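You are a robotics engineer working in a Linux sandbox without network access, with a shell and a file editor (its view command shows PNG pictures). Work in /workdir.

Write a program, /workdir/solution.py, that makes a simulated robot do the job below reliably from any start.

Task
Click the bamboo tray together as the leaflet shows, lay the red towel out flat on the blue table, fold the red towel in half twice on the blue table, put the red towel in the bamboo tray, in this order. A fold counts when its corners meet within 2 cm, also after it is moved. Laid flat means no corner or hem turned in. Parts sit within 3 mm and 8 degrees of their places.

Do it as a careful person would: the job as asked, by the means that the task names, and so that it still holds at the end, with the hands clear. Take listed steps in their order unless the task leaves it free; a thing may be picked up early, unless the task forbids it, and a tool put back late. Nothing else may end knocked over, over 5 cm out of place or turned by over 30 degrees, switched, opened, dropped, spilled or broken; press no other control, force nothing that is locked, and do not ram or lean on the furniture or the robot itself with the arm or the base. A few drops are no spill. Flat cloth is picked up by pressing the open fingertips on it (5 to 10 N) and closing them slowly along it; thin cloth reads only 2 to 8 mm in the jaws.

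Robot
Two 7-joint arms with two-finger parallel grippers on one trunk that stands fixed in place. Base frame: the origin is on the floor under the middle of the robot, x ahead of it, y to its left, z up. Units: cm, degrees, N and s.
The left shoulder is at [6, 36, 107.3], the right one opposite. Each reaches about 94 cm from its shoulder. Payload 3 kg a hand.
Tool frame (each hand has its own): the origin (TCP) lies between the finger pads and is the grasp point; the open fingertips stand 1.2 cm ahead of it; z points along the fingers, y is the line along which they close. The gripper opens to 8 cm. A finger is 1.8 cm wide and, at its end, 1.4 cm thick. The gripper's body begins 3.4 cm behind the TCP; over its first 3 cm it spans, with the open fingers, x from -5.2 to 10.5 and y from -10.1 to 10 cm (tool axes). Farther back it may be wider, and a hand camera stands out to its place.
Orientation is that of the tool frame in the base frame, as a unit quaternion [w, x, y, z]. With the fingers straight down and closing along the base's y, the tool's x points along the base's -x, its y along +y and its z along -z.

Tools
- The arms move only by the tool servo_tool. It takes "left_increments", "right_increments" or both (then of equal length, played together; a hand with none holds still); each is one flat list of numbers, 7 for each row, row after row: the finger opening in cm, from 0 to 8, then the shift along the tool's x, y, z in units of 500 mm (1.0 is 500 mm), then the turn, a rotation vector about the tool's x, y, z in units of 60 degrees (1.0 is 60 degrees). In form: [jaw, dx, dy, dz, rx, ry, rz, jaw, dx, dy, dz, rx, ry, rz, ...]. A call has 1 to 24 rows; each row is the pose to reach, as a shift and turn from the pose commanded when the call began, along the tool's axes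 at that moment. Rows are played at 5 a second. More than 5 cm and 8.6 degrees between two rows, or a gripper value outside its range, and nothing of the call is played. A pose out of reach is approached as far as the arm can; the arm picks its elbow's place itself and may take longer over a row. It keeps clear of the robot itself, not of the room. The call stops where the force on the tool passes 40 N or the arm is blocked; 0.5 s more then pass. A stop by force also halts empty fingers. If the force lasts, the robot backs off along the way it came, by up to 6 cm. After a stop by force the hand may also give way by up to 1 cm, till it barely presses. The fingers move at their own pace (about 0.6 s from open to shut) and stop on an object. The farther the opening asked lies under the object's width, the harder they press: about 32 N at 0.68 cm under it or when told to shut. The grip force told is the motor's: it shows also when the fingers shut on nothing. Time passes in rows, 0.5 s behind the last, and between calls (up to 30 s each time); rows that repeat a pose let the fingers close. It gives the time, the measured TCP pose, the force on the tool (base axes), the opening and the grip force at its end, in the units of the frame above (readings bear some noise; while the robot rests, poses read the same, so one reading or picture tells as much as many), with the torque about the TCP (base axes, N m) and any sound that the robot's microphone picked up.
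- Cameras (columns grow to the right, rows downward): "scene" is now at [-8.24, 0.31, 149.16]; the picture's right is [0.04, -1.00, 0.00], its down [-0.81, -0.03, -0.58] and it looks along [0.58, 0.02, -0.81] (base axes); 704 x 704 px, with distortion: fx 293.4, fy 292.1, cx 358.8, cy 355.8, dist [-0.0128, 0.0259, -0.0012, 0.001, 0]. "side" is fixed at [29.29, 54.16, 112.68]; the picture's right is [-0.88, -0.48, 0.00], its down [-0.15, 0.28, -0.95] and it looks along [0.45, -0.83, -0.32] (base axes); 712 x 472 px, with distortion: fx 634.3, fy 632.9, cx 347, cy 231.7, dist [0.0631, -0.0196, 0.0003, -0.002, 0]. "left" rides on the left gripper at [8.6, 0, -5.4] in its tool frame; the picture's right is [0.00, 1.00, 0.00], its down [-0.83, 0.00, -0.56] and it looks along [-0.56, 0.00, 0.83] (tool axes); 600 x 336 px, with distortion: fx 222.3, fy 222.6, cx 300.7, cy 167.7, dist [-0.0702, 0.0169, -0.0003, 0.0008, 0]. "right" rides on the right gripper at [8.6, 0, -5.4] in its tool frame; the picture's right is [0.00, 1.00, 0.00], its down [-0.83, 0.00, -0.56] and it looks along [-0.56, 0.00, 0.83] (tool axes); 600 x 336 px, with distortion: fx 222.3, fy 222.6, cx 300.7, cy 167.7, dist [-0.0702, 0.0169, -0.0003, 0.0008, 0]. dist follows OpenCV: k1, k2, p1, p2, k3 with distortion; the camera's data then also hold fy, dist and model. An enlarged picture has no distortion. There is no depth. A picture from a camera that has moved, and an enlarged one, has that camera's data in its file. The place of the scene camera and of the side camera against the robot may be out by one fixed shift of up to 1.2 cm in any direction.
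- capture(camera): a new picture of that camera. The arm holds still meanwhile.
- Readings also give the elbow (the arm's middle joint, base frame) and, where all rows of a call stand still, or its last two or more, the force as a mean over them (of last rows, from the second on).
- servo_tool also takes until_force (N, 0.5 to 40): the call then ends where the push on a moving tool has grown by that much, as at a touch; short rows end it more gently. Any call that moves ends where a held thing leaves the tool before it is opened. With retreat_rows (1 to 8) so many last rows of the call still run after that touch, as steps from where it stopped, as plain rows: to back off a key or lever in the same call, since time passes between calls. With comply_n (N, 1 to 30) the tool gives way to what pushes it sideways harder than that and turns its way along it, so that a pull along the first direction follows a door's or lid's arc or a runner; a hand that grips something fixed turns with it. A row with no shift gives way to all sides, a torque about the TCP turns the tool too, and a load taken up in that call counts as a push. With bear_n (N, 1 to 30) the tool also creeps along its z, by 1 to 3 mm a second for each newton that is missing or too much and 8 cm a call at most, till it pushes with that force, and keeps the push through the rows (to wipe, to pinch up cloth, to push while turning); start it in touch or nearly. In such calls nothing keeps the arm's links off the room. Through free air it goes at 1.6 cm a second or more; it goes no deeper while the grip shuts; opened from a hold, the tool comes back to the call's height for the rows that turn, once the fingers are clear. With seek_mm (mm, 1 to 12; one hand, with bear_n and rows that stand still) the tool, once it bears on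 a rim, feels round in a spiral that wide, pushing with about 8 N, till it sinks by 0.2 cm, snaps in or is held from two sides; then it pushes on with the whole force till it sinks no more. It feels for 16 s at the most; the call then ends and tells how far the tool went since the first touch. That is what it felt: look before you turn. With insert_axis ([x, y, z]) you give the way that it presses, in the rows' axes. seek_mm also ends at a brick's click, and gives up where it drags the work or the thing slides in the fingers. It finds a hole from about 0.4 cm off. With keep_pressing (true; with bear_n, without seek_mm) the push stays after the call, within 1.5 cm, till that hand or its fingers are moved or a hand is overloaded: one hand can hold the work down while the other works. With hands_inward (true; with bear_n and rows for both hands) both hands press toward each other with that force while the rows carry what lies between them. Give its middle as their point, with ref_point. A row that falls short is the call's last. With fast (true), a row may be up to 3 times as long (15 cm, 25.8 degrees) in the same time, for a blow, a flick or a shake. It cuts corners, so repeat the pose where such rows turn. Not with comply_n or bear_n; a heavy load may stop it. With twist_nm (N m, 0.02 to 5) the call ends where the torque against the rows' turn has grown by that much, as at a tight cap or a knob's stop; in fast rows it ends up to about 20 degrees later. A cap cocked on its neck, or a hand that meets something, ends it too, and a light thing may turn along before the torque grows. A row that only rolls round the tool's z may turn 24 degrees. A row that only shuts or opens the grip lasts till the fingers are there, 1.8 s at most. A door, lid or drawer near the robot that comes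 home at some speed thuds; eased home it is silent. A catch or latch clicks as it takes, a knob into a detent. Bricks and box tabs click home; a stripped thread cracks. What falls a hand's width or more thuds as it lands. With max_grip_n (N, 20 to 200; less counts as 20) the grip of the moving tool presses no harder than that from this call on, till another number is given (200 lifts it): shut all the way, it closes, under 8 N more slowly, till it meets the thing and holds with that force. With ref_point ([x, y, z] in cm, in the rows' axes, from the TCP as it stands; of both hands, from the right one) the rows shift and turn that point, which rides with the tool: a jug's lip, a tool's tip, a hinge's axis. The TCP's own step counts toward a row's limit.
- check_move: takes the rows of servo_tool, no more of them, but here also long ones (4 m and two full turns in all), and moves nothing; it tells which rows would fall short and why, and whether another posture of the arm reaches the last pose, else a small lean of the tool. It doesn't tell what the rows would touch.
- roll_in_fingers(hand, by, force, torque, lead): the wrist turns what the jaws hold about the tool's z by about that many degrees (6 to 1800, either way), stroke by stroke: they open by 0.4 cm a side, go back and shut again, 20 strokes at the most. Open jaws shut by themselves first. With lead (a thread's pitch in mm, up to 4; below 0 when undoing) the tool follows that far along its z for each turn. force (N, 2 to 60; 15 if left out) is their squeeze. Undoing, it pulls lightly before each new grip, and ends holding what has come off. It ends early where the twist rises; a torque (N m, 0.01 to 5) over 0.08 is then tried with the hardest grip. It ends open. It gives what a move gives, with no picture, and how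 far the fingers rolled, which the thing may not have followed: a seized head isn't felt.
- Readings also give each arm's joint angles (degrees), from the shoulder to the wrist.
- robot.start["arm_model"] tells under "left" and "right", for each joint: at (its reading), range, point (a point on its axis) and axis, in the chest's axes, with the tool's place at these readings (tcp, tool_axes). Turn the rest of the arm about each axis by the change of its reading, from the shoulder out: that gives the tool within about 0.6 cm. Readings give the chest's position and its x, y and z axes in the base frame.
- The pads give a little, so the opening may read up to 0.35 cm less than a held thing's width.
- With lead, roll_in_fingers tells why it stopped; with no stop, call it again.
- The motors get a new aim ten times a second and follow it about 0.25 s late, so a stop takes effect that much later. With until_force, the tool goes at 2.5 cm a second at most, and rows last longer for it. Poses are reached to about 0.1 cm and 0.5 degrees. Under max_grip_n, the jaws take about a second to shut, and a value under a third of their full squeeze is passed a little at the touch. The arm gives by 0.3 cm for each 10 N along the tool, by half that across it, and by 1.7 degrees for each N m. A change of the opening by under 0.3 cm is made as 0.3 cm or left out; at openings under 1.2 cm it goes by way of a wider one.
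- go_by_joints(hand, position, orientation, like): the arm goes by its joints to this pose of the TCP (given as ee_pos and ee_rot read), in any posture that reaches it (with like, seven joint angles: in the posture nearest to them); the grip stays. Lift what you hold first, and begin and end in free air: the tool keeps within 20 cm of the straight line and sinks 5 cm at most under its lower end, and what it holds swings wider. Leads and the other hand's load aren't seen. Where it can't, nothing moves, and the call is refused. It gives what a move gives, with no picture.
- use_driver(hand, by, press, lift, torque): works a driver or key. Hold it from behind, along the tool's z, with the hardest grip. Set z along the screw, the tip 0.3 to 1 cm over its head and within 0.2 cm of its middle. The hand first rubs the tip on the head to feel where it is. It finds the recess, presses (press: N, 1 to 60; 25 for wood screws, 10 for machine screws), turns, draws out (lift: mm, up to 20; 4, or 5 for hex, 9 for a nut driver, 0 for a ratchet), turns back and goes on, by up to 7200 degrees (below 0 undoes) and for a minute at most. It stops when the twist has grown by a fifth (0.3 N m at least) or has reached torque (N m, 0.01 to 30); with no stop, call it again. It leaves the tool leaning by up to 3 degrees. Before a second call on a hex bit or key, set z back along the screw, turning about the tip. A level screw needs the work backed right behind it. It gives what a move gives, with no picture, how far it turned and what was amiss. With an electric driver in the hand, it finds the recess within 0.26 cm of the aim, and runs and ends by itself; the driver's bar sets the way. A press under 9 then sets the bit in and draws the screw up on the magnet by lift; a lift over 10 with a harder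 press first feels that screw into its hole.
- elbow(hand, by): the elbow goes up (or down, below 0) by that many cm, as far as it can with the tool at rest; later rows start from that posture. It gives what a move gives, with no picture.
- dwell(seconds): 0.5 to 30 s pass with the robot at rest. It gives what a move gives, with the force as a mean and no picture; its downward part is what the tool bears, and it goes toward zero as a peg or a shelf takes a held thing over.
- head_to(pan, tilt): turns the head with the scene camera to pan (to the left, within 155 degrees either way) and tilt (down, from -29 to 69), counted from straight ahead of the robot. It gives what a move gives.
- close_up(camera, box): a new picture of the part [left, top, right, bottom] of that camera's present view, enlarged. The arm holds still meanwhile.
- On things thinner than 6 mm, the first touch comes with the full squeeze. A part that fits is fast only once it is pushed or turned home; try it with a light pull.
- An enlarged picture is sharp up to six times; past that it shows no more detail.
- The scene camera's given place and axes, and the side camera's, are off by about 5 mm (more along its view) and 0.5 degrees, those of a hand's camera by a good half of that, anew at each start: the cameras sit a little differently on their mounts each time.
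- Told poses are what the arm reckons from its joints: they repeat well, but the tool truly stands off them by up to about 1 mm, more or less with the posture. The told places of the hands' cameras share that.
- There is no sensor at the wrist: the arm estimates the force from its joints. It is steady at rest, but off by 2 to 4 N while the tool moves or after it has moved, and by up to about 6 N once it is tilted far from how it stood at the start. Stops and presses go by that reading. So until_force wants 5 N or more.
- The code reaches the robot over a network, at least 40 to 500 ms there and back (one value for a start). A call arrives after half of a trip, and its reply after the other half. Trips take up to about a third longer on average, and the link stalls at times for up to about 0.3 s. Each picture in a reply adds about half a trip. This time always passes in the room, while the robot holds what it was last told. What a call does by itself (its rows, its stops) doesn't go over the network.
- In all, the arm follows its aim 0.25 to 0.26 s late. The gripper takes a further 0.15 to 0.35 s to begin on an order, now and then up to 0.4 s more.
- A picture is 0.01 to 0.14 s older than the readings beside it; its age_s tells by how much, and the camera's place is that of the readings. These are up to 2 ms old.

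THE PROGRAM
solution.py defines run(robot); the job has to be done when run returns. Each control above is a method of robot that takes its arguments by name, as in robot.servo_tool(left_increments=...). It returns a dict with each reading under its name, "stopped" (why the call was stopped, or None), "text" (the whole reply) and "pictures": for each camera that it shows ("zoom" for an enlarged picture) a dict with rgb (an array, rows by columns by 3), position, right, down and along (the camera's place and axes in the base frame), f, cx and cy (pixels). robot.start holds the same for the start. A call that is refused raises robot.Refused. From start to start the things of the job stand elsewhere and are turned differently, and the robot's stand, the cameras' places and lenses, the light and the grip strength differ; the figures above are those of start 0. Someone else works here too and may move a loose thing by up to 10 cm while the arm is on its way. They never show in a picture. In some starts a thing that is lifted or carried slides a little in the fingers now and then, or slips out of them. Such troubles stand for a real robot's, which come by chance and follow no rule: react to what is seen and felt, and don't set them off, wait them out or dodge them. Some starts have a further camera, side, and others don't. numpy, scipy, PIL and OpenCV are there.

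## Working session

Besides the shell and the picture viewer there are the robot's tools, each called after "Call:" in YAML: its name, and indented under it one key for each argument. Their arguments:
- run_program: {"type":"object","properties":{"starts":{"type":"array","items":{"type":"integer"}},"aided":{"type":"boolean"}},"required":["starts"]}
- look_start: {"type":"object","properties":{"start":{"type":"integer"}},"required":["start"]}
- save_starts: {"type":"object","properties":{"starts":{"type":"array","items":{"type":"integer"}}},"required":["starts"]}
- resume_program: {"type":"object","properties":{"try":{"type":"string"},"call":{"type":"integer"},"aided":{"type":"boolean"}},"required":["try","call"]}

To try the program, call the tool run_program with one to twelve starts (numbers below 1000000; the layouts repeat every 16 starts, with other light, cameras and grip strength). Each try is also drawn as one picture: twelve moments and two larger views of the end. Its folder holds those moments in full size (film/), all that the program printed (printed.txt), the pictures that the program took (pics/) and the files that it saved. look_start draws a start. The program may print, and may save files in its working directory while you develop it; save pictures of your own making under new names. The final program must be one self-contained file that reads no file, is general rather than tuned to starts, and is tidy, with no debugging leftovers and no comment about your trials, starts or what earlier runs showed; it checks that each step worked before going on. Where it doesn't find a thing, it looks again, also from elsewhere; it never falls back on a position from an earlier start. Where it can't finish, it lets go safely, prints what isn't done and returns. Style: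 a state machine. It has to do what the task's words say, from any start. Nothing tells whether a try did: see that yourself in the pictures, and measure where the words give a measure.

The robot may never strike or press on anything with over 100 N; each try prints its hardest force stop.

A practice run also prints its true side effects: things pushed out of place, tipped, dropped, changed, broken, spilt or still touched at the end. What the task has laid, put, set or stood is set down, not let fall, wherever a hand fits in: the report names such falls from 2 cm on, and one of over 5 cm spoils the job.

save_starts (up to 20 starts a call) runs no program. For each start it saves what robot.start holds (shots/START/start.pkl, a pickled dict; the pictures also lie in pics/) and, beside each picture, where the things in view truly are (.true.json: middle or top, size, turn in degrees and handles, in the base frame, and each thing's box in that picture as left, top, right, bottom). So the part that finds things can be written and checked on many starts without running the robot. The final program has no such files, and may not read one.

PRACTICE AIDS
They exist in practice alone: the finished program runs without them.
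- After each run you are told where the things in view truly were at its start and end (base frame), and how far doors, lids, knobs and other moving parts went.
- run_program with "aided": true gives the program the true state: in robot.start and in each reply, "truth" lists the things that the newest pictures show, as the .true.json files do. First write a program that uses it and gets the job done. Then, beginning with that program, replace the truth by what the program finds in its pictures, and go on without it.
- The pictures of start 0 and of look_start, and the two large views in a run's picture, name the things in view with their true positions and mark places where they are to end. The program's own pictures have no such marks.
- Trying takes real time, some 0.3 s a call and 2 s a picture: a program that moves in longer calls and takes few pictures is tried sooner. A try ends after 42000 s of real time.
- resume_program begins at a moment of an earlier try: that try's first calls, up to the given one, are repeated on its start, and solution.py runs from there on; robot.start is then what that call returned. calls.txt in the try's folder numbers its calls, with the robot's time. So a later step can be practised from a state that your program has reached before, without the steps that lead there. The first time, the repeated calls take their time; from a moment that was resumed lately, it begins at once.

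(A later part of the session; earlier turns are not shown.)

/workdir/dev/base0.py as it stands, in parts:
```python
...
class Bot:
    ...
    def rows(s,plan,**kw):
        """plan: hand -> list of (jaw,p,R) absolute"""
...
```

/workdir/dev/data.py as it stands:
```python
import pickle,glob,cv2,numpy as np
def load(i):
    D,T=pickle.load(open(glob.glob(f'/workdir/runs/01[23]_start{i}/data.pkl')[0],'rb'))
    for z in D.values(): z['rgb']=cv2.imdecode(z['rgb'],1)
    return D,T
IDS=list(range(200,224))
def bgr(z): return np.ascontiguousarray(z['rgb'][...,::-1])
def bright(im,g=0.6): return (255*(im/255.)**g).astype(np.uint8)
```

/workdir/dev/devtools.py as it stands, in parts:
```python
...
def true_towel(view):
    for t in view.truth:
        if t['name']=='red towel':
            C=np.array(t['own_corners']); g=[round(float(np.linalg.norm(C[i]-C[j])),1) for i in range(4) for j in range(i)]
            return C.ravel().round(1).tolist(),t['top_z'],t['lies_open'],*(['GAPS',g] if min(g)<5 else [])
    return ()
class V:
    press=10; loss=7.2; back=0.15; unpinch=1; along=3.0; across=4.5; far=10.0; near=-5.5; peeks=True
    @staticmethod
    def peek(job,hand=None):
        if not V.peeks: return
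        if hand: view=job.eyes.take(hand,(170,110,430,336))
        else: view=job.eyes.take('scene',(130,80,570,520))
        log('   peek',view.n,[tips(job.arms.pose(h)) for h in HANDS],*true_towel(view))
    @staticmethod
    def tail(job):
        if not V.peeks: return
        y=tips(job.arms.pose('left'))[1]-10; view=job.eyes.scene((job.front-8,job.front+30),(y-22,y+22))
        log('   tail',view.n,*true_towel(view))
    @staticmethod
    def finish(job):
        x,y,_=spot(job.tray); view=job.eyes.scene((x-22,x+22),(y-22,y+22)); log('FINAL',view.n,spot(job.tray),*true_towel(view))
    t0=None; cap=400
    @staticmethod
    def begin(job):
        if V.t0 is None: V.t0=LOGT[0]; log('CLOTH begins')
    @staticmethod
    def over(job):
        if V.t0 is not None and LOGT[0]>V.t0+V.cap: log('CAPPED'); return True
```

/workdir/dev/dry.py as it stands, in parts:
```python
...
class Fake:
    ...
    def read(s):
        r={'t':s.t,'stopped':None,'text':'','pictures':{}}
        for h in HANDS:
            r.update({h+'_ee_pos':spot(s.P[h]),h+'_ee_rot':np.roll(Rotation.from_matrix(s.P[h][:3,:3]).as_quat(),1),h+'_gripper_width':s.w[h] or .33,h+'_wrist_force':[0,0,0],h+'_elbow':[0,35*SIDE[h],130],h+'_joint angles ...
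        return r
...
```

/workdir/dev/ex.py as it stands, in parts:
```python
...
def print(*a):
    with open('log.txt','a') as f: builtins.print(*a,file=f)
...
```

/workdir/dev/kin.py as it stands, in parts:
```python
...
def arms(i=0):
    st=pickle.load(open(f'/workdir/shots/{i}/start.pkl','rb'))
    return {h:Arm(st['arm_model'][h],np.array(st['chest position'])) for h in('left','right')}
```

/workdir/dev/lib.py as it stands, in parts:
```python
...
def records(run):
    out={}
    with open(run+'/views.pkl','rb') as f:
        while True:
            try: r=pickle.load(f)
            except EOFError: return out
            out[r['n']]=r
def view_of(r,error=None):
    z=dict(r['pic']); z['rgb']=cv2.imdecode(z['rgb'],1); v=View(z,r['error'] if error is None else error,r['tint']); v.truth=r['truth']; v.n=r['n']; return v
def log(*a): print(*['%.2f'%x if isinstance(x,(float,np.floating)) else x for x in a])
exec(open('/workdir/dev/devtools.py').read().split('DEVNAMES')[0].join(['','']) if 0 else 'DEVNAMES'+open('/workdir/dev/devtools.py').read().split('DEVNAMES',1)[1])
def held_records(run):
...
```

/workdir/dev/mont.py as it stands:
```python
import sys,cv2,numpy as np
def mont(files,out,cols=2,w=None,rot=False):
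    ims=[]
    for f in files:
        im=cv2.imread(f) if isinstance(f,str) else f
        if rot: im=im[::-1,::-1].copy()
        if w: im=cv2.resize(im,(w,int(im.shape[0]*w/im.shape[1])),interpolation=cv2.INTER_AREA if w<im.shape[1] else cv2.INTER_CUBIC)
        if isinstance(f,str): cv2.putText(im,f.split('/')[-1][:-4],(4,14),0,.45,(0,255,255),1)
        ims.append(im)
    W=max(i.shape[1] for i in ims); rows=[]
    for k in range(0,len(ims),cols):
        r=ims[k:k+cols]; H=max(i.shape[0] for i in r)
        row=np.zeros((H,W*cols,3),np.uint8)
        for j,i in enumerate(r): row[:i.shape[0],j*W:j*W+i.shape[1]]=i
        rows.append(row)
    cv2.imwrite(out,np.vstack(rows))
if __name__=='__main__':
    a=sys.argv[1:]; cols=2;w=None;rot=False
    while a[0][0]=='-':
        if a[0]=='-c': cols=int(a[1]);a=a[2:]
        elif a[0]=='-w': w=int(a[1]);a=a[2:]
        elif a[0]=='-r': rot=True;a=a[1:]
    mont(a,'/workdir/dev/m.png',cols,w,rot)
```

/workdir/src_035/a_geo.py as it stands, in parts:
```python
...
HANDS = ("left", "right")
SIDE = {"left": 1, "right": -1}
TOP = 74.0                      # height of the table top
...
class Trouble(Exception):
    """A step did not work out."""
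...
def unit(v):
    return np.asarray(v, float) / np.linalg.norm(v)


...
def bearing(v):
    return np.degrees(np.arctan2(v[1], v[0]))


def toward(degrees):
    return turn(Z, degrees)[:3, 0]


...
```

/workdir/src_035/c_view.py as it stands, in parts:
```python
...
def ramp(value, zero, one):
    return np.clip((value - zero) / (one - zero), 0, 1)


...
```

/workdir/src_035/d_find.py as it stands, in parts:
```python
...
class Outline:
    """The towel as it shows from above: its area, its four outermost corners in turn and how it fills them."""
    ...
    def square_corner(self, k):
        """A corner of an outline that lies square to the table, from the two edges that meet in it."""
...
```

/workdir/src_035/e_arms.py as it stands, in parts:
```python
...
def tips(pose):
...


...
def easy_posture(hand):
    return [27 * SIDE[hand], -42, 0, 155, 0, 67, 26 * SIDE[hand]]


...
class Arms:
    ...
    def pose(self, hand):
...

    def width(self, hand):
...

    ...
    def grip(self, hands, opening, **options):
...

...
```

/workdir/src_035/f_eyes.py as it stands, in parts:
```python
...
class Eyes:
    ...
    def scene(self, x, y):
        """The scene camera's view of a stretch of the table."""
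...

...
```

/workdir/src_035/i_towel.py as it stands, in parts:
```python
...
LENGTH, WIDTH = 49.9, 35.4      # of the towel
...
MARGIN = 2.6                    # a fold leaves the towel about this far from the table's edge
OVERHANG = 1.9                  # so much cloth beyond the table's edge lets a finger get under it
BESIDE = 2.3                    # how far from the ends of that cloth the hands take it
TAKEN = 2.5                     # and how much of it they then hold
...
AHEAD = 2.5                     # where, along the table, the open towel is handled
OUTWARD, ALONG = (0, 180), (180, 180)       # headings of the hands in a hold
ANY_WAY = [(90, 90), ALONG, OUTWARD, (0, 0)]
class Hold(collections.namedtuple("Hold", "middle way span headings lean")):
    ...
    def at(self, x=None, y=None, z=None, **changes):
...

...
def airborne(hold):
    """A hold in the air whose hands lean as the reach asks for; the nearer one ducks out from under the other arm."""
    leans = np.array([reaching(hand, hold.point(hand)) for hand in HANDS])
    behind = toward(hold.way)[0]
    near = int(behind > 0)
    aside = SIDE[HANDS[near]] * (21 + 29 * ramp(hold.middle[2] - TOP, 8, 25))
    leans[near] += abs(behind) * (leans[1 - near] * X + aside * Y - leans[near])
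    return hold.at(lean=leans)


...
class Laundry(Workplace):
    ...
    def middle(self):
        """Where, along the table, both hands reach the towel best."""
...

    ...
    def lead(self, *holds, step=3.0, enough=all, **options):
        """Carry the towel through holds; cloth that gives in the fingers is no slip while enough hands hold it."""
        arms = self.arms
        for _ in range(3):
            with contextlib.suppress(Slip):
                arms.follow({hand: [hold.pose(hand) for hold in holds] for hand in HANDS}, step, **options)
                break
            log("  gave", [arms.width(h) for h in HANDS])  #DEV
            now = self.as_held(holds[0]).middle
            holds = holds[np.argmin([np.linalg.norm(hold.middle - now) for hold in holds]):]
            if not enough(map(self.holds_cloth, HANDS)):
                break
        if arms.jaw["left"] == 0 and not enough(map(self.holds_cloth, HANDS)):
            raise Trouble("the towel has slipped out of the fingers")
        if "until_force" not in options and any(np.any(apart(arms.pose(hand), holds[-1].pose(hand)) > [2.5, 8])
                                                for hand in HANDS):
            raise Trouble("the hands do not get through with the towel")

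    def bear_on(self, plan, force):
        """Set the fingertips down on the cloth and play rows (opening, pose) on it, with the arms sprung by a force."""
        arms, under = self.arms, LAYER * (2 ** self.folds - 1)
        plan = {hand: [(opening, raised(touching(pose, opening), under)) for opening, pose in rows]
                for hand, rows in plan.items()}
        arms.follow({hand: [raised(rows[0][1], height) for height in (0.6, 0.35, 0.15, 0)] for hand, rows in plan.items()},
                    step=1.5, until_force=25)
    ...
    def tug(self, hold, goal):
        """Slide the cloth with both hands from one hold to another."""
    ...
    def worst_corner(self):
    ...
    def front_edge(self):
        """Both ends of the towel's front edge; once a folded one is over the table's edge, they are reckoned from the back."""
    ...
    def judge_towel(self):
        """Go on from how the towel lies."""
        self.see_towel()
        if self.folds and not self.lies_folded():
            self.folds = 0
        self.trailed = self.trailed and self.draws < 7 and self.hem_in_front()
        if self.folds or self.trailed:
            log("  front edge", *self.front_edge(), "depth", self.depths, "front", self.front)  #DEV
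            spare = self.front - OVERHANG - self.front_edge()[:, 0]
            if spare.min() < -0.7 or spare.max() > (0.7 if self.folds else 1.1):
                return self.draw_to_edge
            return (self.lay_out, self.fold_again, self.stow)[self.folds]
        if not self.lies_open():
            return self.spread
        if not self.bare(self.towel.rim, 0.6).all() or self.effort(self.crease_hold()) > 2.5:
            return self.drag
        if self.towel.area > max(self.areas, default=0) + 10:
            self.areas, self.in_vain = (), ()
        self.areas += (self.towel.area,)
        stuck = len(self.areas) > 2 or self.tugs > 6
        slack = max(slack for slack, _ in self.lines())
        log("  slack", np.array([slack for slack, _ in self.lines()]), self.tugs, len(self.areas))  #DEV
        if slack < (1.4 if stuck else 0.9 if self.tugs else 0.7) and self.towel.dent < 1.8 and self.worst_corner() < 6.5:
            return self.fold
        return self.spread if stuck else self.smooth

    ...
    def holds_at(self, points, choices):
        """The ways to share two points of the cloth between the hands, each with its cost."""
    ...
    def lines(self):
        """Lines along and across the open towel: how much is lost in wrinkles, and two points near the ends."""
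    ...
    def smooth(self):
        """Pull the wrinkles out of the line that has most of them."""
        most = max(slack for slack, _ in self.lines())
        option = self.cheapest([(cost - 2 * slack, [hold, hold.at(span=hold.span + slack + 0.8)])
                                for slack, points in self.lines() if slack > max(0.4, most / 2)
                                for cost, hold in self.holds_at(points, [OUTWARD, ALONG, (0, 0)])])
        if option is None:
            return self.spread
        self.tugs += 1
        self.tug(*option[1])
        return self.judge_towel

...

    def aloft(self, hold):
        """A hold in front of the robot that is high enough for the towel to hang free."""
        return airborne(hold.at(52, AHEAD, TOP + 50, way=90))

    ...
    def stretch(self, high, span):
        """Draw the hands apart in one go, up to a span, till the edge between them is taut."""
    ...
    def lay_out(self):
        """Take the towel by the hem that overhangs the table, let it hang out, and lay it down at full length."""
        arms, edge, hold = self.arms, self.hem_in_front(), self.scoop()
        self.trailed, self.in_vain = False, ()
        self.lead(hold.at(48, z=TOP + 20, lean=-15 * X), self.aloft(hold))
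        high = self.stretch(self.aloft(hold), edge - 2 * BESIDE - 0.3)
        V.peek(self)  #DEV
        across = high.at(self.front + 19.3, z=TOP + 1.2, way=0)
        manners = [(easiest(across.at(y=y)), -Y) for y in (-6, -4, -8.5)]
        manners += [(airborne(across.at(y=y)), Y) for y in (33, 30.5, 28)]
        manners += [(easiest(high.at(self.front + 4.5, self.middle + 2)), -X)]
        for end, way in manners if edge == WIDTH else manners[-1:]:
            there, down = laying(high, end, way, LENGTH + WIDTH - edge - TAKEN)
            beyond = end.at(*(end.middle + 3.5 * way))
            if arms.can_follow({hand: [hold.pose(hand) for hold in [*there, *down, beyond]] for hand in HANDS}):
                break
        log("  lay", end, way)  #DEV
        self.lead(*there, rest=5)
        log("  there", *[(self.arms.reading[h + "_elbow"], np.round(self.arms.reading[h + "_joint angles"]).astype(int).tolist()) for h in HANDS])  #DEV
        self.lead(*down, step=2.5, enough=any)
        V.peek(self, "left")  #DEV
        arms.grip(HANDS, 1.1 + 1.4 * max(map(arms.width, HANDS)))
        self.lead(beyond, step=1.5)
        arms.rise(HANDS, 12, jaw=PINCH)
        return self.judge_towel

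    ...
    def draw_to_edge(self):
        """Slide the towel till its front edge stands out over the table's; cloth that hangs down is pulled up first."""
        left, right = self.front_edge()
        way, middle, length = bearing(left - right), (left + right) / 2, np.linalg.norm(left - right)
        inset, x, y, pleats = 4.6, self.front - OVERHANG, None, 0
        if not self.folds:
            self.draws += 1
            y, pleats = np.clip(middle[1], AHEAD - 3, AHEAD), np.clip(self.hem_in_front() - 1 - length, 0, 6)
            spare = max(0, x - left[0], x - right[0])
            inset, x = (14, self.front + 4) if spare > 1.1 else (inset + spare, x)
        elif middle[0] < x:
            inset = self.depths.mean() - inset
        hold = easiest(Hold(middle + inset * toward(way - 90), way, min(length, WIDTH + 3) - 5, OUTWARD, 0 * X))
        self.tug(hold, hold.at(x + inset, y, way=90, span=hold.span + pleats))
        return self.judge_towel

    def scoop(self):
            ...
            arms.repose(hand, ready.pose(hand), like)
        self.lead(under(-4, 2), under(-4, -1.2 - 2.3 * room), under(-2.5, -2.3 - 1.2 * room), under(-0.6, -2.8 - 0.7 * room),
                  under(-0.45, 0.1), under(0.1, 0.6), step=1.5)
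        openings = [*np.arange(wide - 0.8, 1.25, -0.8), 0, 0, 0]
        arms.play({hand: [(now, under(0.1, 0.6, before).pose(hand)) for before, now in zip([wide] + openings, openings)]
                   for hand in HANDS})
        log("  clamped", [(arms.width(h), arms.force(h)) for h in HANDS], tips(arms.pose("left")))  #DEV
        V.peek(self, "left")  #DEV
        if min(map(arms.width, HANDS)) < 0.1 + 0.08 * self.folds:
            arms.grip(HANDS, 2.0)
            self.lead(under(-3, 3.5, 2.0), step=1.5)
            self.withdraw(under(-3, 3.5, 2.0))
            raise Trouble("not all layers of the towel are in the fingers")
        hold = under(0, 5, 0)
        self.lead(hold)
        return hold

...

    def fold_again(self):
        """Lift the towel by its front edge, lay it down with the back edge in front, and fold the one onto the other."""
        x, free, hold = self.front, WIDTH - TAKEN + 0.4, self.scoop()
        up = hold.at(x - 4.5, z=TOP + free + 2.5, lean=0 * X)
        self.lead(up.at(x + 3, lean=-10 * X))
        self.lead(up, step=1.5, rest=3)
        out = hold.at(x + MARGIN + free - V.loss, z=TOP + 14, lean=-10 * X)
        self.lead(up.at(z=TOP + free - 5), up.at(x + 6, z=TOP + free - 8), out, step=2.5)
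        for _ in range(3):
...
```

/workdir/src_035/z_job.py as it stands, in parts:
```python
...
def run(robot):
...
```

View /workdir/dev/m.png

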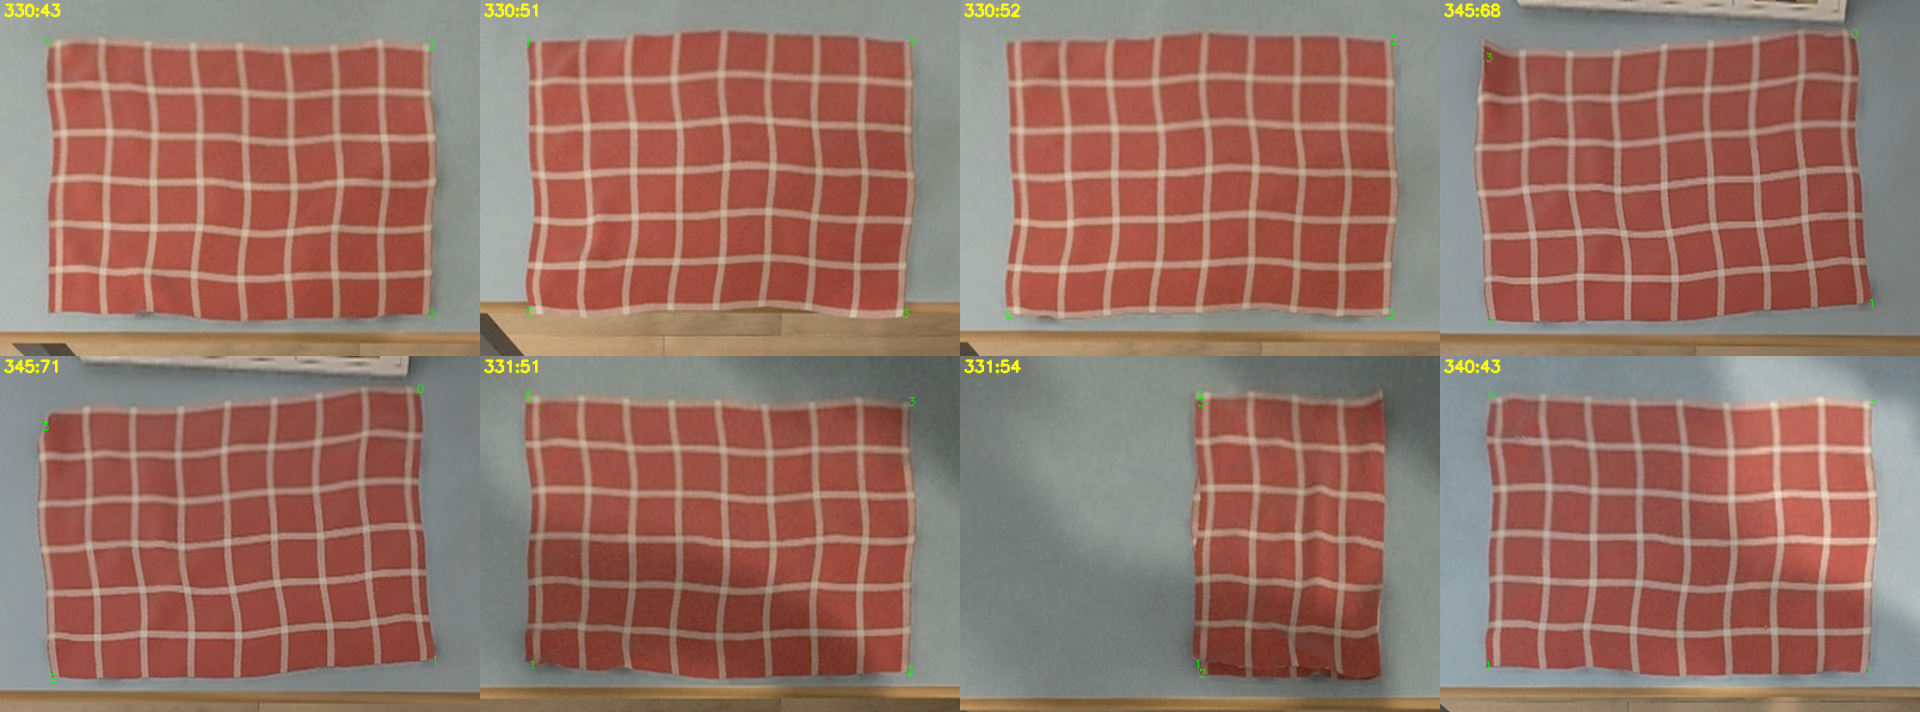

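```bash
cd /workdir/dev; cat > q2.py <<'E'
from lib import *
from multiprocessing import Pool
class P:
    def bare(s,p,m): return (p[...,0]>s.front+m)
def one(run):
    out=[]
    try: R=records(run); L=open(run+'/log.txt').read()
    except Exception: return out
    for n in map(int,re.findall(r'  towel (\d+) (?:0\.9[5-9]|1\.0)',L)):
        r=R[n]; t=[t for t in r['truth'] if t['name']=='red towel']; tb=[t for t in r['truth'] if t['name']=='blue table']
        if not t: continue
        p=P(); p.front={1:30.3,4:35.3,5:35.3,7:35.3,8:35.3,0:45.3,14:45.3}.get(int(run.split('start')[1])%16,40.3)
        try: o=Outline(view_of(r),p)
        except Exception as e: continue
        C=np.array(t[0]['own_corners'])
        if C[:,0].min()<p.front+1: continue
        C=C[[np.linalg.norm(C-c,axis=1).argmin() for c in o.corners]]
        out.append((run[14:],n,C,o.corners,o.rim,o.flaws,o.first,o.dent,o.area))
    return out
import re
if __name__=='__main__':
    with Pool(8) as p: D=sum(p.map(one,sorted(glob.glob('/workdir/runs/02[2-9]_*')+glob.glob('/workdir/runs/03*'))),[])
    pickle.dump(D,open('q2.pkl','wb')); print(len(D))
E
time python3 q2.py
```

```text
114
real	0m4.616s
user	0m6.503s
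sys	0m1.600s
```

```bash
cd /workdir/dev; cat > q3.py <<'E'
from lib import *
D=pickle.load(open('q2.pkl','rb')); rows=[]
def cut(rim,K,k,a=4,b=14):
    c=K[k]; lines=[]
    for o in (K[(k+1)%4],K[k-1]):
        e=unit(o-c); n=np.cross(Z,e); s=(rim-c)@e; d=(rim-c)@n; m=(s>a)&(s<b)&(np.abs(d)<3.5)
        lines.append((n[:2],c[:2]@n[:2]+np.median(d[m])))
    x=np.linalg.solve([l[0] for l in lines],[l[1] for l in lines]); return x
for run,n,C,K,rim,fl,first,dent,area in D:
    S=np.linalg.norm(np.roll(C,-1,0)-C,axis=1); nom=np.roll([49.4,35.2]*2,first); short=nom-S
    for k in range(4):
        # true fault: deviation from parallelogram, and shortening of the sides
        par=np.linalg.norm(C[k]-(C[k-1]+C[(k+1)%4]-C[(k+2)%4]))
        x=cut(rim,K,k); tr=np.linalg.norm(C[k,:2]-x)
        g=np.linalg.norm(rim[:,:2]-x,axis=1).min()
        rows.append((run,n,k,tr,fl[k],g,np.linalg.norm(K[k,:2]-x),short[k],short[k-1],C[k,2]-74))
A=np.array([r[3:] for r in rows]); ok=A[:,0]<1.3
print(ok.sum(),len(A)); 
for j,nm in ((1,'flaw'),(2,'gap'),(3,'off')): print(nm,np.percentile(A[ok,j],[50,90,97,99,100]))
for r in rows:
    if r[3]>=1.3 or r[4]>6 or r[5]>1.1: print(r[0],r[1],r[2],np.array(r[3:]))
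E
python3 q3.py
```

```text
375 456
flaw [ 2.5   4.66  6.13  7.96 10.19]
gap [0.65 1.12 1.27 1.47 1.73]
off [0.77 1.2  1.4  1.57 1.82]
022_start0 55 3 [ 1.01  3.12  1.16  1.16  2.04 -0.48  0.1 ]
022_start4 39 0 [1.42 1.88 0.76 1.18 2.86 0.58 0.1 ]
022_start4 39 3 [ 1.66 11.12  1.46  1.59  0.58  1.93  0.1 ]
022_start4 43 0 [1.85 2.12 0.88 1.35 3.8  0.83 0.1 ]
022_start4 43 3 [2.11 7.19 1.75 1.75 0.83 1.59 0.1 ]
022_start4 53 2 [1.87 5.19 0.83 0.83 0.35 1.8  0.2 ]
022_start4 53 3 [1.71 6.81 1.36 1.36 0.3  0.35 0.1 ]
022_start5 41 3 [ 1.4   5.88  1.29  1.29  0.79 -0.4   0.1 ]
022_start7 44 3 [1.15 3.44 1.15 1.18 0.69 0.3  0.1 ]
022_start8 36 2 [ 3.34  0.12  1.56  3.1  -0.2   5.22  0.1 ]
022_start8 36 3 [ 2.56  2.81  1.96  1.96 -0.31 -0.2   0.1 ]
022_start8 37 2 [ 2.51  0.88  1.54  2.41 -0.14  4.42  0.1 ]
022_start8 37 3 [ 2.34  2.69  1.85  1.9  -0.36 -0.14  0.1 ]
022_start8 39 2 [1.62 0.19 0.85 1.08 1.22 2.25 0.2 ]
022_start8 39 3 [4.19 4.06 1.46 1.46 4.7  1.22 0.1 ]
022_start8 40 3 [3.88 1.69 0.99 0.99 4.2  0.31 0.1 ]
022_start8 41 3 [3.69 3.69 1.33 1.33 3.6  0.31 0.1 ]
022_start8 42 3 [3.39 1.12 1.11 1.11 4.2  0.3  0.1 ]
022_start8 43 3 [3.53 0.75 1.24 1.25 4.   0.39 0.1 ]
022_start8 44 3 [3.58 0.19 1.24 1.25 4.1  0.28 0.1 ]
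022_start8 46 2 [1.42 0.38 0.35 0.35 0.46 0.39 0.5 ]
022_start8 46 3 [3.83 7.56 1.51 1.51 4.37 0.46 0.1 ]
022_start8 47 3 [3.79 7.38 1.59 1.59 3.97 0.56 0.1 ]
022_start8 52 1 [1.35 5.19 0.16 0.9  1.69 1.97 0.1 ]
022_start8 52 3 [2.16 0.62 0.77 0.77 1.46 1.08 0.1 ]
022_start8 53 1 [1.44 5.56 0.18 0.89 1.69 1.87 0.1 ]
022_start8 53 3 [2.1  2.62 0.5  0.5  1.56 1.08 0.1 ]
022_start8 54 1 [1.53 6.56 0.11 1.08 1.69 1.98 0.1 ]
022_start8 54 3 [2.06 2.62 0.46 0.46 1.66 1.08 0.1 ]
022_start8 56 3 [1.42 2.   0.81 1.03 0.29 0.7  0.1 ]
022_start9 63 1 [ 1.27  2.44  1.73  1.78  3.35 -0.15  0.1 ]
022_start9 63 2 [ 7.81  3.62  0.45  1.55 11.45  3.35  0.1 ]
022_start9 65 0 [1.3  9.06 1.29 1.34 3.68 3.22 0.1 ]
022_start9 65 3 [1.49 7.31 1.45 1.47 3.22 0.47 0.1 ]
022_start9 67 0 [ 0.72  6.31  1.11  1.17 -0.1   0.9   0.1 ]
022_start9 67 2 [ 1.69  2.    0.78  0.83 -0.2   1.1   0.2 ]
024_start241 34 3 [ 1.07  5.    1.15  1.15 -0.33 -0.22  0.1 ]
024_start243 54 3 [ 1.11  4.94  1.19  1.19  0.4  -0.21  0.1 ]
024_start243 55 3 [ 1.    3.69  1.2   1.28  0.1  -0.01  0.1 ]
024_start244 62 1 [ 1.    3.31  1.25  1.25  0.4  -0.2   0.1 ]
024_start246 52 0 [5.04 6.81 1.74 1.96 7.05 3.47 0.9 ]
024_start246 52 3 [2.28 4.44 1.34 1.49 3.47 1.45 1.3 ]
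024_start246 53 3 [1.5  4.38 0.69 1.   0.88 1.05 1.3 ]
024_start248 68 0 [ 2.43 11.69  1.71  2.    2.01  2.23  2.  ]
024_start248 68 2 [ 1.81 11.69  1.63  1.82  2.49  1.22  0.1 ]
024_start248 68 3 [1.6  4.31 1.49 1.49 2.23 2.49 0.1 ]
024_start250 52 0 [1.89 7.56 1.61 1.77 1.9  7.32 0.1 ]
024_start250 52 3 [ 7.84 14.69  2.4   2.95  7.32  6.73  0.8 ]
027_start256 32 3 [ 1.04  4.62  1.21  1.22 -0.26  0.03  0.1 ]
027_start256 42 3 [ 1.36  5.25  1.31  1.31  1.33 -0.44  0.1 ]
027_start256 43 3 [ 0.99  3.75  1.18  1.18  0.4  -0.3   0.1 ]
027_start256 46 3 [ 1.06  4.62  1.18  1.18 -0.24  1.28  0.1 ]
027_start257 34 3 [ 1.37  3.31  1.06  1.06 -0.33 -0.22  0.1 ]
027_start261 48 3 [1.4  3.88 1.36 1.36 0.6  0.1  0.1 ]
027_start262 55 0 [0.68 4.75 1.11 1.11 0.37 4.7  0.1 ]
027_start262 55 2 [1.29 4.06 1.19 1.29 4.87 0.64 0.2 ]
027_start262 55 3 [4.42 4.12 1.   1.   4.7  4.87 0.1 ]
027_start262 59 1 [0.87 7.5  1.25 1.42 1.99 1.59 1.5 ]
027_start262 59 2 [3.5  2.75 1.34 1.34 1.09 1.99 2.3 ]
027_start262 60 1 [0.55 6.19 1.   1.16 1.98 1.29 1.2 ]
027_start262 60 2 [3.5  2.94 1.41 1.41 1.09 1.98 2.3 ]
027_start262 61 1 [0.92 5.94 1.25 1.35 1.87 0.98 1.2 ]
027_start262 61 2 [3.42 3.06 1.32 1.32 0.87 1.87 2.3 ]
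027_start264 36 2 [3.78 1.12 1.91 3.23 0.07 6.55 0.1 ]
027_start264 36 3 [ 2.54  4.25  2.22  2.22 -0.31  0.07  0.1 ]
027_start264 40 1 [1.04 2.12 1.55 1.73 0.04 0.1  0.1 ]
027_start264 40 2 [3.14 1.5  1.34 3.32 5.98 0.04 0.1 ]
027_start264 40 3 [1.69 8.5  1.73 1.73 1.79 5.98 0.1 ]
027_start269 60 2 [ 1.57  3.62  1.48  1.48 -0.31 -0.13  0.3 ]
030_start274 34 3 [ 1.35  3.25  1.2   1.2  -0.3  -0.4   0.1 ]
030_start276 43 1 [1.21 2.69 1.13 1.16 1.49 0.49 0.1 ]
030_start276 43 2 [1.62 3.31 0.25 0.62 0.46 1.49 0.1 ]
030_start276 44 1 [1.02 4.   1.13 1.13 0.79 0.4  0.1 ]
030_start276 45 1 [1.1  3.   1.36 1.36 2.3  0.3  0.1 ]
030_start276 45 2 [ 1.5   4.62  0.52  0.62 -0.03  2.3   0.1 ]
030_start276 46 1 [1.12 2.69 1.37 1.37 1.1  0.2  0.1 ]
030_start276 50 2 [ 0.39  6.19  1.12  1.51 -0.31  0.23  0.1 ]
030_start280 68 0 [1.3  8.94 1.11 1.47 1.39 1.19 1.3 ]
030_start280 68 1 [0.81 3.38 1.28 1.28 1.18 1.39 0.3 ]
030_start280 68 3 [1.16 8.38 1.31 1.31 1.19 0.1  0.1 ]
032_start288 42 3 [ 0.94  4.19  1.23  1.23 -0.37 -0.62  0.1 ]
032_start291 43 0 [ 0.89  2.5   1.16  1.16 -0.51  0.17  0.1 ]
032_start293 41 3 [ 1.17  5.06  1.29  1.3  -0.4  -0.6   0.1 ]
032_start294 45 1 [1.1  3.19 1.13 1.13 4.7  0.77 0.1 ]
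032_start294 45 2 [ 4.21 15.38  1.35  1.35  3.3   4.7   0.1 ]
032_start296 30 3 [ 1.06  3.31  1.21  1.21 -0.28 -0.54  0.1 ]
032_start296 41 3 [ 0.83  5.88  1.16  1.25 -0.44 -0.54  0.1 ]
032_start297 65 0 [1.29 2.38 1.42 1.44 6.93 4.   0.1 ]
032_start297 65 1 [4.86 8.25 2.42 2.61 1.6  6.93 0.1 ]
032_start297 65 2 [3.34 4.69 1.17 2.02 9.49 1.6  0.1 ]
032_start297 65 3 [4.92 5.75 2.16 2.82 4.   9.49 0.6 ]
032_start303 50 1 [2.04 1.62 2.18 2.35 1.7  1.75 0.1 ]
032_start303 50 2 [ 5.83  2.5   0.85  1.46 10.1   1.7   0.1 ]
032_start303 50 3 [ 0.53  6.81  0.67  0.67 -0.03 10.1   0.1 ]
032_start303 51 1 [2.25 1.12 2.44 2.44 1.87 1.63 0.1 ]
032_start303 51 2 [ 6.13  2.94  0.97  1.9  10.09  1.87  0.1 ]
032_start303 51 3 [ 0.49  7.5   1.06  1.23  0.04 10.09  0.1 ]
032_start303 56 0 [1.7  0.62 1.09 1.36 5.3  2.25 0.1 ]
032_start303 56 1 [ 1.14  3.44  1.54  1.54 -0.17  5.3   0.1 ]
032_start303 57 0 [2.   1.06 1.18 1.39 5.6  2.11 0.1 ]
032_start303 57 1 [ 1.21  2.62  1.49  1.49 -0.07  5.6   0.1 ]
032_start303 58 0 [2.5  6.31 0.98 0.98 6.7  1.85 0.1 ]
032_start303 58 1 [0.98 1.44 1.23 1.23 0.03 6.7  0.1 ]
033_start304 42 3 [ 1.23  3.06  1.16  1.16 -0.46 -0.51  0.1 ]
033_start307 53 0 [ 1.05  2.44  1.16  1.16 -0.5  -0.01  0.1 ]
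033_start308 51 3 [ 1.41  3.81  0.89  0.89  0.7  -0.3   0.1 ]
033_start309 45 3 [ 1.17  3.25  1.14  1.19 -0.4  -0.6   0.1 ]
033_start310 49 1 [2.59 5.31 1.16 1.16 1.4  3.49 0.1 ]
033_start310 49 2 [1.58 2.56 0.97 1.34 0.66 1.4  1.4 ]
033_start310 50 1 [3.07 8.25 1.57 1.57 1.29 3.9  0.1 ]
033_start310 50 2 [1.68 2.5  1.21 1.41 0.47 1.29 1.3 ]
033_start310 51 1 [3.06 4.69 1.26 1.26 1.41 3.9  0.1 ]
033_start310 51 2 [1.5  3.44 0.95 1.52 0.65 1.41 1.4 ]
033_start310 52 1 [2.85 5.12 1.25 1.25 1.53 3.8  0.1 ]
033_start310 52 2 [1.57 2.44 0.98 1.21 0.65 1.53 1.4 ]
033_start310 52 3 [ 0.54  8.56  0.71  0.71 -0.2   0.65  0.1 ]
033_start310 60 1 [2.2  8.75 1.29 1.29 1.24 1.69 0.1 ]
033_start317 55 1 [ 1.08  1.56  1.22  1.22  0.2  -0.1   0.1 ]
035_start322 34 3 [ 1.29  4.69  1.22  1.22 -0.3  -0.4   0.1 ]
035_start327 47 3 [ 1.    8.44  0.93  1.    0.2  -0.    0.1 ]
035_start330 43 3 [ 0.55  7.81  0.79  0.86  0.   -0.    0.1 ]
035_start330 52 2 [ 1.07  3.44  1.16  1.16 -0.5  -0.2   0.2 ]
035_start345 68 2 [0.65 7.56 0.57 0.96 2.1  0.23 0.1 ]
035_start345 68 3 [1.72 4.5  0.66 2.07 1.   2.1  0.1 ]
035_start345 70 3 [1.82 6.25 0.65 1.85 1.   2.1  0.1 ]
035_start345 71 3 [2.29 7.31 1.25 1.57 2.58 0.75 0.1 ]
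035_start345 80 0 [ 1.07 10.19  1.47  1.65  0.49  1.04  1.2 ]
035_start345 80 3 [ 1.61  4.25  1.49  1.5   1.04 -0.22  0.1 ]
035_start351 56 0 [ 1.13  5.31  1.32  1.34 -0.    0.18  0.1 ]
```

```bash
cd /workdir/dev; cat ed.py; cat > e36.py <<'E'
from ed import *
F='/workdir/src/i_towel.py'
s=open(F).read()
def rep(a,b,n=1):
    global s
    assert s.count(a)==n,(a,s.count(a)); s=s.replace(a,b)
i=s.index('        for _ in range(3):\n            view = self.eyes.scene((x - 8, x + 30)'); j=s.index('        V.peek(self, "left")  #DEV\n        self.arms.grip(HANDS, 1.3)')
s=s[:i]+'''        for _ in range(3):
            tail = self.see_tail(out)
            short = x + MARGIN - tail[:, 0].min()
            if short < 1.6:
                break
            out = out.at(out.middle[0] + short)
            self.lead(out, step=1.5)
        edge = tail[0] - tail[1]
        if abs(bearing(edge) - 90) > 12 or abs(short) > 4 or abs(np.linalg.norm(edge) - LENGTH / 2) > 3:
            raise Trouble("the towel does not trail straight from the hands")

        def over(along, z, lean):
            way = bearing(tail[0] - tail[1])
            point = tail[0] - (hold.span / 2 + BESIDE - 0.45) * toward(way) + along * toward(way - 90) + z * Z
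            return hold.at(*point, way=way, lean=-lean * toward(way - 90))

        self.lead(over(WIDTH / 2, 14.5, 18), step=2.5)
        settled, end = self.see_tail(out), TAKEN + V.back
        tail = np.where(np.linalg.norm(settled - tail, axis=1, keepdims=True) < 1.6, settled, tail)
        self.lead(over(end + 3, 4.8, 38), over(end, 1.9, 38), step=2.5)
'''+s[j:]
rep('''    def fold_again(self):''','''    def see_tail(self, hold):
        """The left and the right corner of the cloth that trails on the table in front of a hold."""
        view = self.eyes.scene((self.front - 8, self.front + 30), (hold.middle[1] - 22, hold.middle[1] + 22))
        outline = Outline(view, self)
        log("  out", view.n, TAKEN, tips(self.arms.pose("left")), "tail", outline.square_corner(0), outline.square_corner(1), *true_towel(view))  #DEV
        return np.array([outline.square_corner(0), outline.square_corner(1)])

    def fold_again(self):''')
rep('''OVERHANG = 1.9                  # so much cloth beyond the table's edge lets a finger get under it''',
    '''OVERHANGS = (1.9, 1.9, 2.35)    # so much cloth beyond the table's edge lets a finger get under it, by folds''')
rep('self.front - OVERHANG - self.front_edge()','self.front - OVERHANGS[self.folds] - self.front_edge()')
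rep('inset, x, y, pleats = 4.6, self.front - OVERHANG, None, 0','inset, x, y, pleats = OVERHANGS[self.folds] + 2.7, self.front - OVERHANGS[self.folds], None, 0')
rep('''        if min(map(arms.width, HANDS)) < 0.1 + 0.08 * self.folds:''','''        if arms.width("left") < (0.1, 0.18, 0.4)[self.folds] or arms.width("right") < 0.1 + 0.075 * self.folds:''')
rep('''self.worst_corner() < 6.5:
            return self.fold
        return self.spread if stuck else self.smooth''','''self.worst_corner() < 9:
            return self.fold
        return self.spread if stuck or slack > 5.5 else self.smooth''')
rep('''for cost, hold in self.holds_at(points, [OUTWARD, ALONG, (0, 0)])])
        if option is None:
            return self.spread
        self.tugs += 1
        self.tug(*option[1])
''','''for cost, hold in self.holds_at(points, [OUTWARD, ALONG, (0, 0)]) if cost < 10])
        self.tugs += 1 if option else TUGS
        if option:
            self.tug(*option[1])
''')
rep('self.tugs > 6','self.tugs >= TUGS')
rep('''OUTWARD, ALONG = ''','''TUGS = 7                        # how often wrinkles are pulled at before the towel is laid anew
OUTWARD, ALONG = ''')
rep('''(21 + 29 * ramp(hold.middle[2] - TOP, 8, 25))''','''(21 + 29 * ramp(hold.middle[2] - TOP, 8, 25) * ramp(-SIDE[HANDS[near]] * hold.middle[1], 0, 20))''')
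rep('''    def aloft(self, hold):''','''    def aloft(self, hold, x=52):''')
rep('hold.at(52, AHEAD, TOP + 50, way=90)','hold.at(x, AHEAD, TOP + 50, way=90)')
rep('''        self.lead(hold.at(48, z=TOP + 20, lean=-15 * X), self.aloft(hold))
        high = self.stretch(self.aloft(hold), edge - 2 * BESIDE - 0.3)
''','''        self.lead(hold.at(V.x1, z=TOP + V.z1, lean=-15 * X), self.aloft(hold, V.x2))
        log("  aloft", *[np.round(self.arms.reading[h + "_joint angles"]).astype(int).tolist() for h in HANDS])  #DEV
        high = self.stretch(self.aloft(hold, V.x2), edge - 2 * BESIDE - 0.3)
''')
rep('for y in (-6, -4, -8.5)]','for y in (-7.5, -6, -4)]')
open(F,'w').write(s)
F='/workdir/src/e_arms.py'; s=open(F).read()
rep('[27 * SIDE[hand], -42, 0, 155, 0, 67, 26 * SIDE[hand]]','[-27, -42, 0, 155, 0, 67, -26]')
open(F,'w').write(s)
F='/workdir/dev/devtools.py'; s=open(F).read()
rep('far=10.0; near=-5.5;','far=9.6; near=-5.5; x1=57; z1=20; x2=60;')
open(F,'w').write(s)
E
python3 e36.py; grep -n "easy_posture\|SIDE =" ../src/*; cat build.py; cat dry.py | head -70
```

```text
def sub(f,a,b):
    f='/workdir/src/'+f; s=open(f).read(); assert s.count(a)==1,(f,s.count(a),a); open(f,'w').write(s.replace(a,b))
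def between(f,a,b,new):
    f='/workdir/src/'+f; s=open(f).read(); i=s.index(a); j=s.index(b,i+1) if b else len(s); open(f,'w').write(s[:i]+new+s[j:])
../src/a_geo.py:17:SIDE = {"left": 1, "right": -1}
../src/e_arms.py:27:def easy_posture(hand):
../src/e_arms.py:209:                    self.repose(hand, goal, easy_posture(hand))
../src/e_arms.py:214:            twisted = np.abs(np.subtract(self.reading[hand + "_joint angles"], easy_posture(hand))).max() > 60
../src/e_arms.py:216:                self.repose(hand, goal, easy_posture(hand))
../src/i_towel.py:12:BESIDE = 2.3                    # how far from the ends of that cloth the hands take it
../src/i_towel.py:615:                arms.repose(hand, raised(arms.pose(hand), 5), easy_posture(hand))
"""build.py [final] [extra dev files...]"""
import sys,glob,re,ast,collections,builtins
a=sys.argv[1:]; src=''.join(open(f).read() for f in sorted(glob.glob('/workdir/src/[a-z]_*.py')))
def lint(src,final):
    tree=ast.parse(src); names=collections.Counter(); members=collections.defaultdict(list)
    for n in tree.body:
        if isinstance(n,(ast.FunctionDef,ast.ClassDef)): names[n.name]+=1
        if isinstance(n,ast.Assign):
            for t in n.targets:
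                for m in ast.walk(t):
                    if isinstance(m,ast.Name): names[m.id]+=1
        if isinstance(n,ast.ClassDef) and n.name in('Workplace','Assembly','Laundry','Job'):
            for m in n.body:
                if isinstance(m,ast.FunctionDef): members[m.name].append(n.name)
                if isinstance(m,ast.Assign):
                    for t in m.targets:
                        for k in ast.walk(t):
                            if isinstance(k,ast.Name): members[k.id].append(n.name)
    for k,v in names.items():
        if v>1: print('DUPLICATE',k)
    for k,v in members.items():
        if len(v)>1 and k!='__init__': print('DUPLICATE member',k,v)
    loads={m.id for m in ast.walk(tree) if isinstance(m,ast.Name) and isinstance(m.ctx,ast.Load)}
    attrs={m.attr for m in ast.walk(tree) if isinstance(m,ast.Attribute) and isinstance(m.ctx,ast.Load)}
    if final:
        print('unused',[k for k in names if k not in loads and k!='run'],[m.name for c in tree.body if isinstance(c,ast.ClassDef) for m in c.body if isinstance(m,ast.FunctionDef) and m.name not in attrs and m.name[0]!='_'],[k for k in members if k not in attrs and k[0]!='_'])
        bound={m.id for m in ast.walk(tree) if isinstance(m,ast.Name) and not isinstance(m.ctx,ast.Load)}|{m.arg for m in ast.walk(tree) if isinstance(m,ast.arg)}|{m.name for m in ast.walk(tree) if isinstance(m,(ast.FunctionDef,ast.ClassDef,ast.ExceptHandler))}|{(m.asname or m.name).split('.')[0] for m in ast.walk(tree) if isinstance(m,ast.alias)}
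        print('unbound',sorted(loads-bound-set(dir(builtins))))
lint(src if a[:1]!=['final'] else ''.join(l for l in src.splitlines(True) if '#DEV' not in l),a[:1]==['final'])
if a[:1]==['final']: src=''.join(l for l in src.splitlines(True) if '#DEV' not in l)
else: src+='\n'+''.join(open('/workdir/dev/'+f).read()+'\n' for f in ['devtools.py']+a)
compile(src,'solution.py','exec'); open('/workdir/solution.py','w').write(src)
"""dry run of the towel states with an ideal robot and drawn outlines"""
import sys,os,subprocess
subprocess.run(['python3','/workdir/dev/build.py','x1.py']); os.chdir('/tmp')
exec(open('/workdir/solution.py').read())
QUIET=len(sys.argv)>1
def log(*a):
    if not QUIET: print(*['%.2f'%x if isinstance(x,(float,np.floating)) else x for x in a])
def note(*a): pass
V.peeks=False
class Fake:
    class Refused(Exception): pass
    def __init__(s):
        s.P={h:hand_at((35,50*SIDE[h],108),180) for h in HANDS}; s.w={h:8 for h in HANDS}; s.t=0; s.start=s.read(); s.worst={}
    def read(s):
        r={'t':s.t,'stopped':None,'text':'','pictures':{}}
        for h in HANDS:
            r.update({h+'_ee_pos':spot(s.P[h]),h+'_ee_rot':np.roll(Rotation.from_matrix(s.P[h][:3,:3]).as_quat(),1),h+'_gripper_width':s.w[h] or .33,h+'_wrist_force':[0,0,0],h+'_elbow':[0,35*SIDE[h],130],h+'_joint angles':np.array([27,-42,0,155,0,67,26])*[SIDE[h],1,1,1,1,1,SIDE[h]]})
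        return r
    def servo_tool(s,**k):
        for h in HANDS:
            if h+'_increments' not in k: continue
            rows=np.reshape(k[h+'_increments'],(-1,7)); assert len(rows)<=24; P0=prev=s.P[h]
            for row in rows:
                P=P0@motion(row[1:]*np.repeat([50,60],3)); assert np.all(apart(prev,P)<np.array([5,8.6])*(3 if k.get('fast') else 1)),apart(prev,P); prev=P
                st=strain(h,P); low=carry(P,hand_shape(row[0]).prisms[0].corners)
                key=(STATE[0],h)
                if st>s.worst.get(key,(.3,))[0]: s.worst[key]=(round(st,1),spot(P).round(),round(winding(h,P)))
                g=gap(HAND,P,[(TOPBOX,shift(job.front,0,TOP))]) if P[2,3]<TOP+10 else 9
                if g<.5: print('   BODY',STATE[0],h,round(g,1),spot(P))
            s.P[h]=P; s.w[h]=rows[-1,0]
        s.t+=len(rows)*.2+.9
        if 0:
            m=(spot(s.P['left'])+spot(s.P['right']))/2
            d=spot(s.P['left'])-spot(s.P['right']); sp=min(np.linalg.norm(d),41 if V.lay=='B' else 24)
            for h in HANDS: s.P[h]=placed(s.P[h],spot(s.P[h])-SIDE[h]*unit(d)*(np.linalg.norm(d)-sp)/2)
        return s.read()
    def check_move(s,**k): return {'text':'every row is in reach'}
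    def go_by_joints(s,hand,position,orientation,like=None):
        P=shift(*position); P[:3,:3]=Rotation.from_quat(np.roll(orientation,-1)).as_matrix(); s.P[hand]=P; return s.read()
HAND=Shape([box((-5.2,10.5),(-10.1,10.1),(-6.4,-3.4))],pitch=1); TOPBOX=Shape([box((0,70),(-60,60),(-2,0))],pitch=6)
class FV:
    n=0; truth=[]
    def __init__(s,poly): s.m=cv2.fillPoly(np.zeros((1200,1600),np.float32),[np.rint(s.project(np.array(poly))).astype(np.int32)],1)
    def project(s,p): return np.stack([800-p[...,1]*8,1100-p[...,0]*8],-1)
    def colour(s,n): return s.m if n=='towel' else 1-s.m
def rect(x,y,dx,dy,yaw=0): return carry(shift(x,y,TOP)@turn(Z,yaw),[(-dx/2,dy/2,0),(-dx/2,-dy/2,0),(dx/2,-dy/2,0),(dx/2,dy/2,0)])
STATE=['']
for front,cy,first,lay in ((45.3,-15,'flat','A'),(30.3,-5,'heap','A'),(40.3,5,'heap','A'),(35.3,0,'heap','A'),(40.3,-15,'long','B'),(45.3,-5,'heap','A'),(30.3,-5,'long','B')):
    print('#####',front,cy,first,lay); V.lay=lay
    robot=Fake(); job=Job(robot); job.table=shift(front,cy,TOP); job.seated=[0,1,2,3]; job.calibrated=True; job.leaflet=shift(front+44,cy,TOP); job.tray=shift(front+14.5,job.middle-50,TOP)@turn(Z,90); m=job.middle
    poly=[{'flat':rect(front+23,cy+25,35.4,49.9,4),'long':rect(front+18,10,26,49.9,2),'heap':rect(front+24,cy+20,20,19)}[first]]
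    job.eyes.scene=lambda x,y: FV(poly[0]); job.eyes.hand=lambda h: FV(poly[0]); job.follow_tray=lambda: None; job.hanging_length=lambda h: {'heap':33 if cy else 43}.get(first,29); job.slide_tray=lambda g: setattr(job,'tray',g)
    state=job.judge_towel; n=0; ns=0; E=35.4 if lay=='A' else 49.9
    while state and n<30 and STATE[0]!='stow' or n==0:
        STATE[0]=name=state.__name__; n+=1
        if name!='judge_towel': print('==',name,round(robot.t))
        if name=='fold_again': poly[0]=rect(front+18,m,30,25)
        state=state()
        if name=='spread': poly[0]=rect(front+24,5,30,E,14)
        if name in('smooth','drag'): poly[0]=rect(front+20,m+5,35.4,49.9)
        if name=='lay_out': poly[0]=rect(front+19.3,9,35.4,48.5,1)
        if name=='fold': poly[0]=rect(front+20.3,m,35.4,25,2)
        if name=='fold_again': poly[0]=rect(front+11.5,m,17.7,25)
        if name=='draw_to_edge': poly[0]=rect(front-1.9+17.7/job.folds,m,35.4/job.folds,25) if job.folds else rect(front-1.2+16,2,32,E)
    print(round(robot.t),robot.worst)
```

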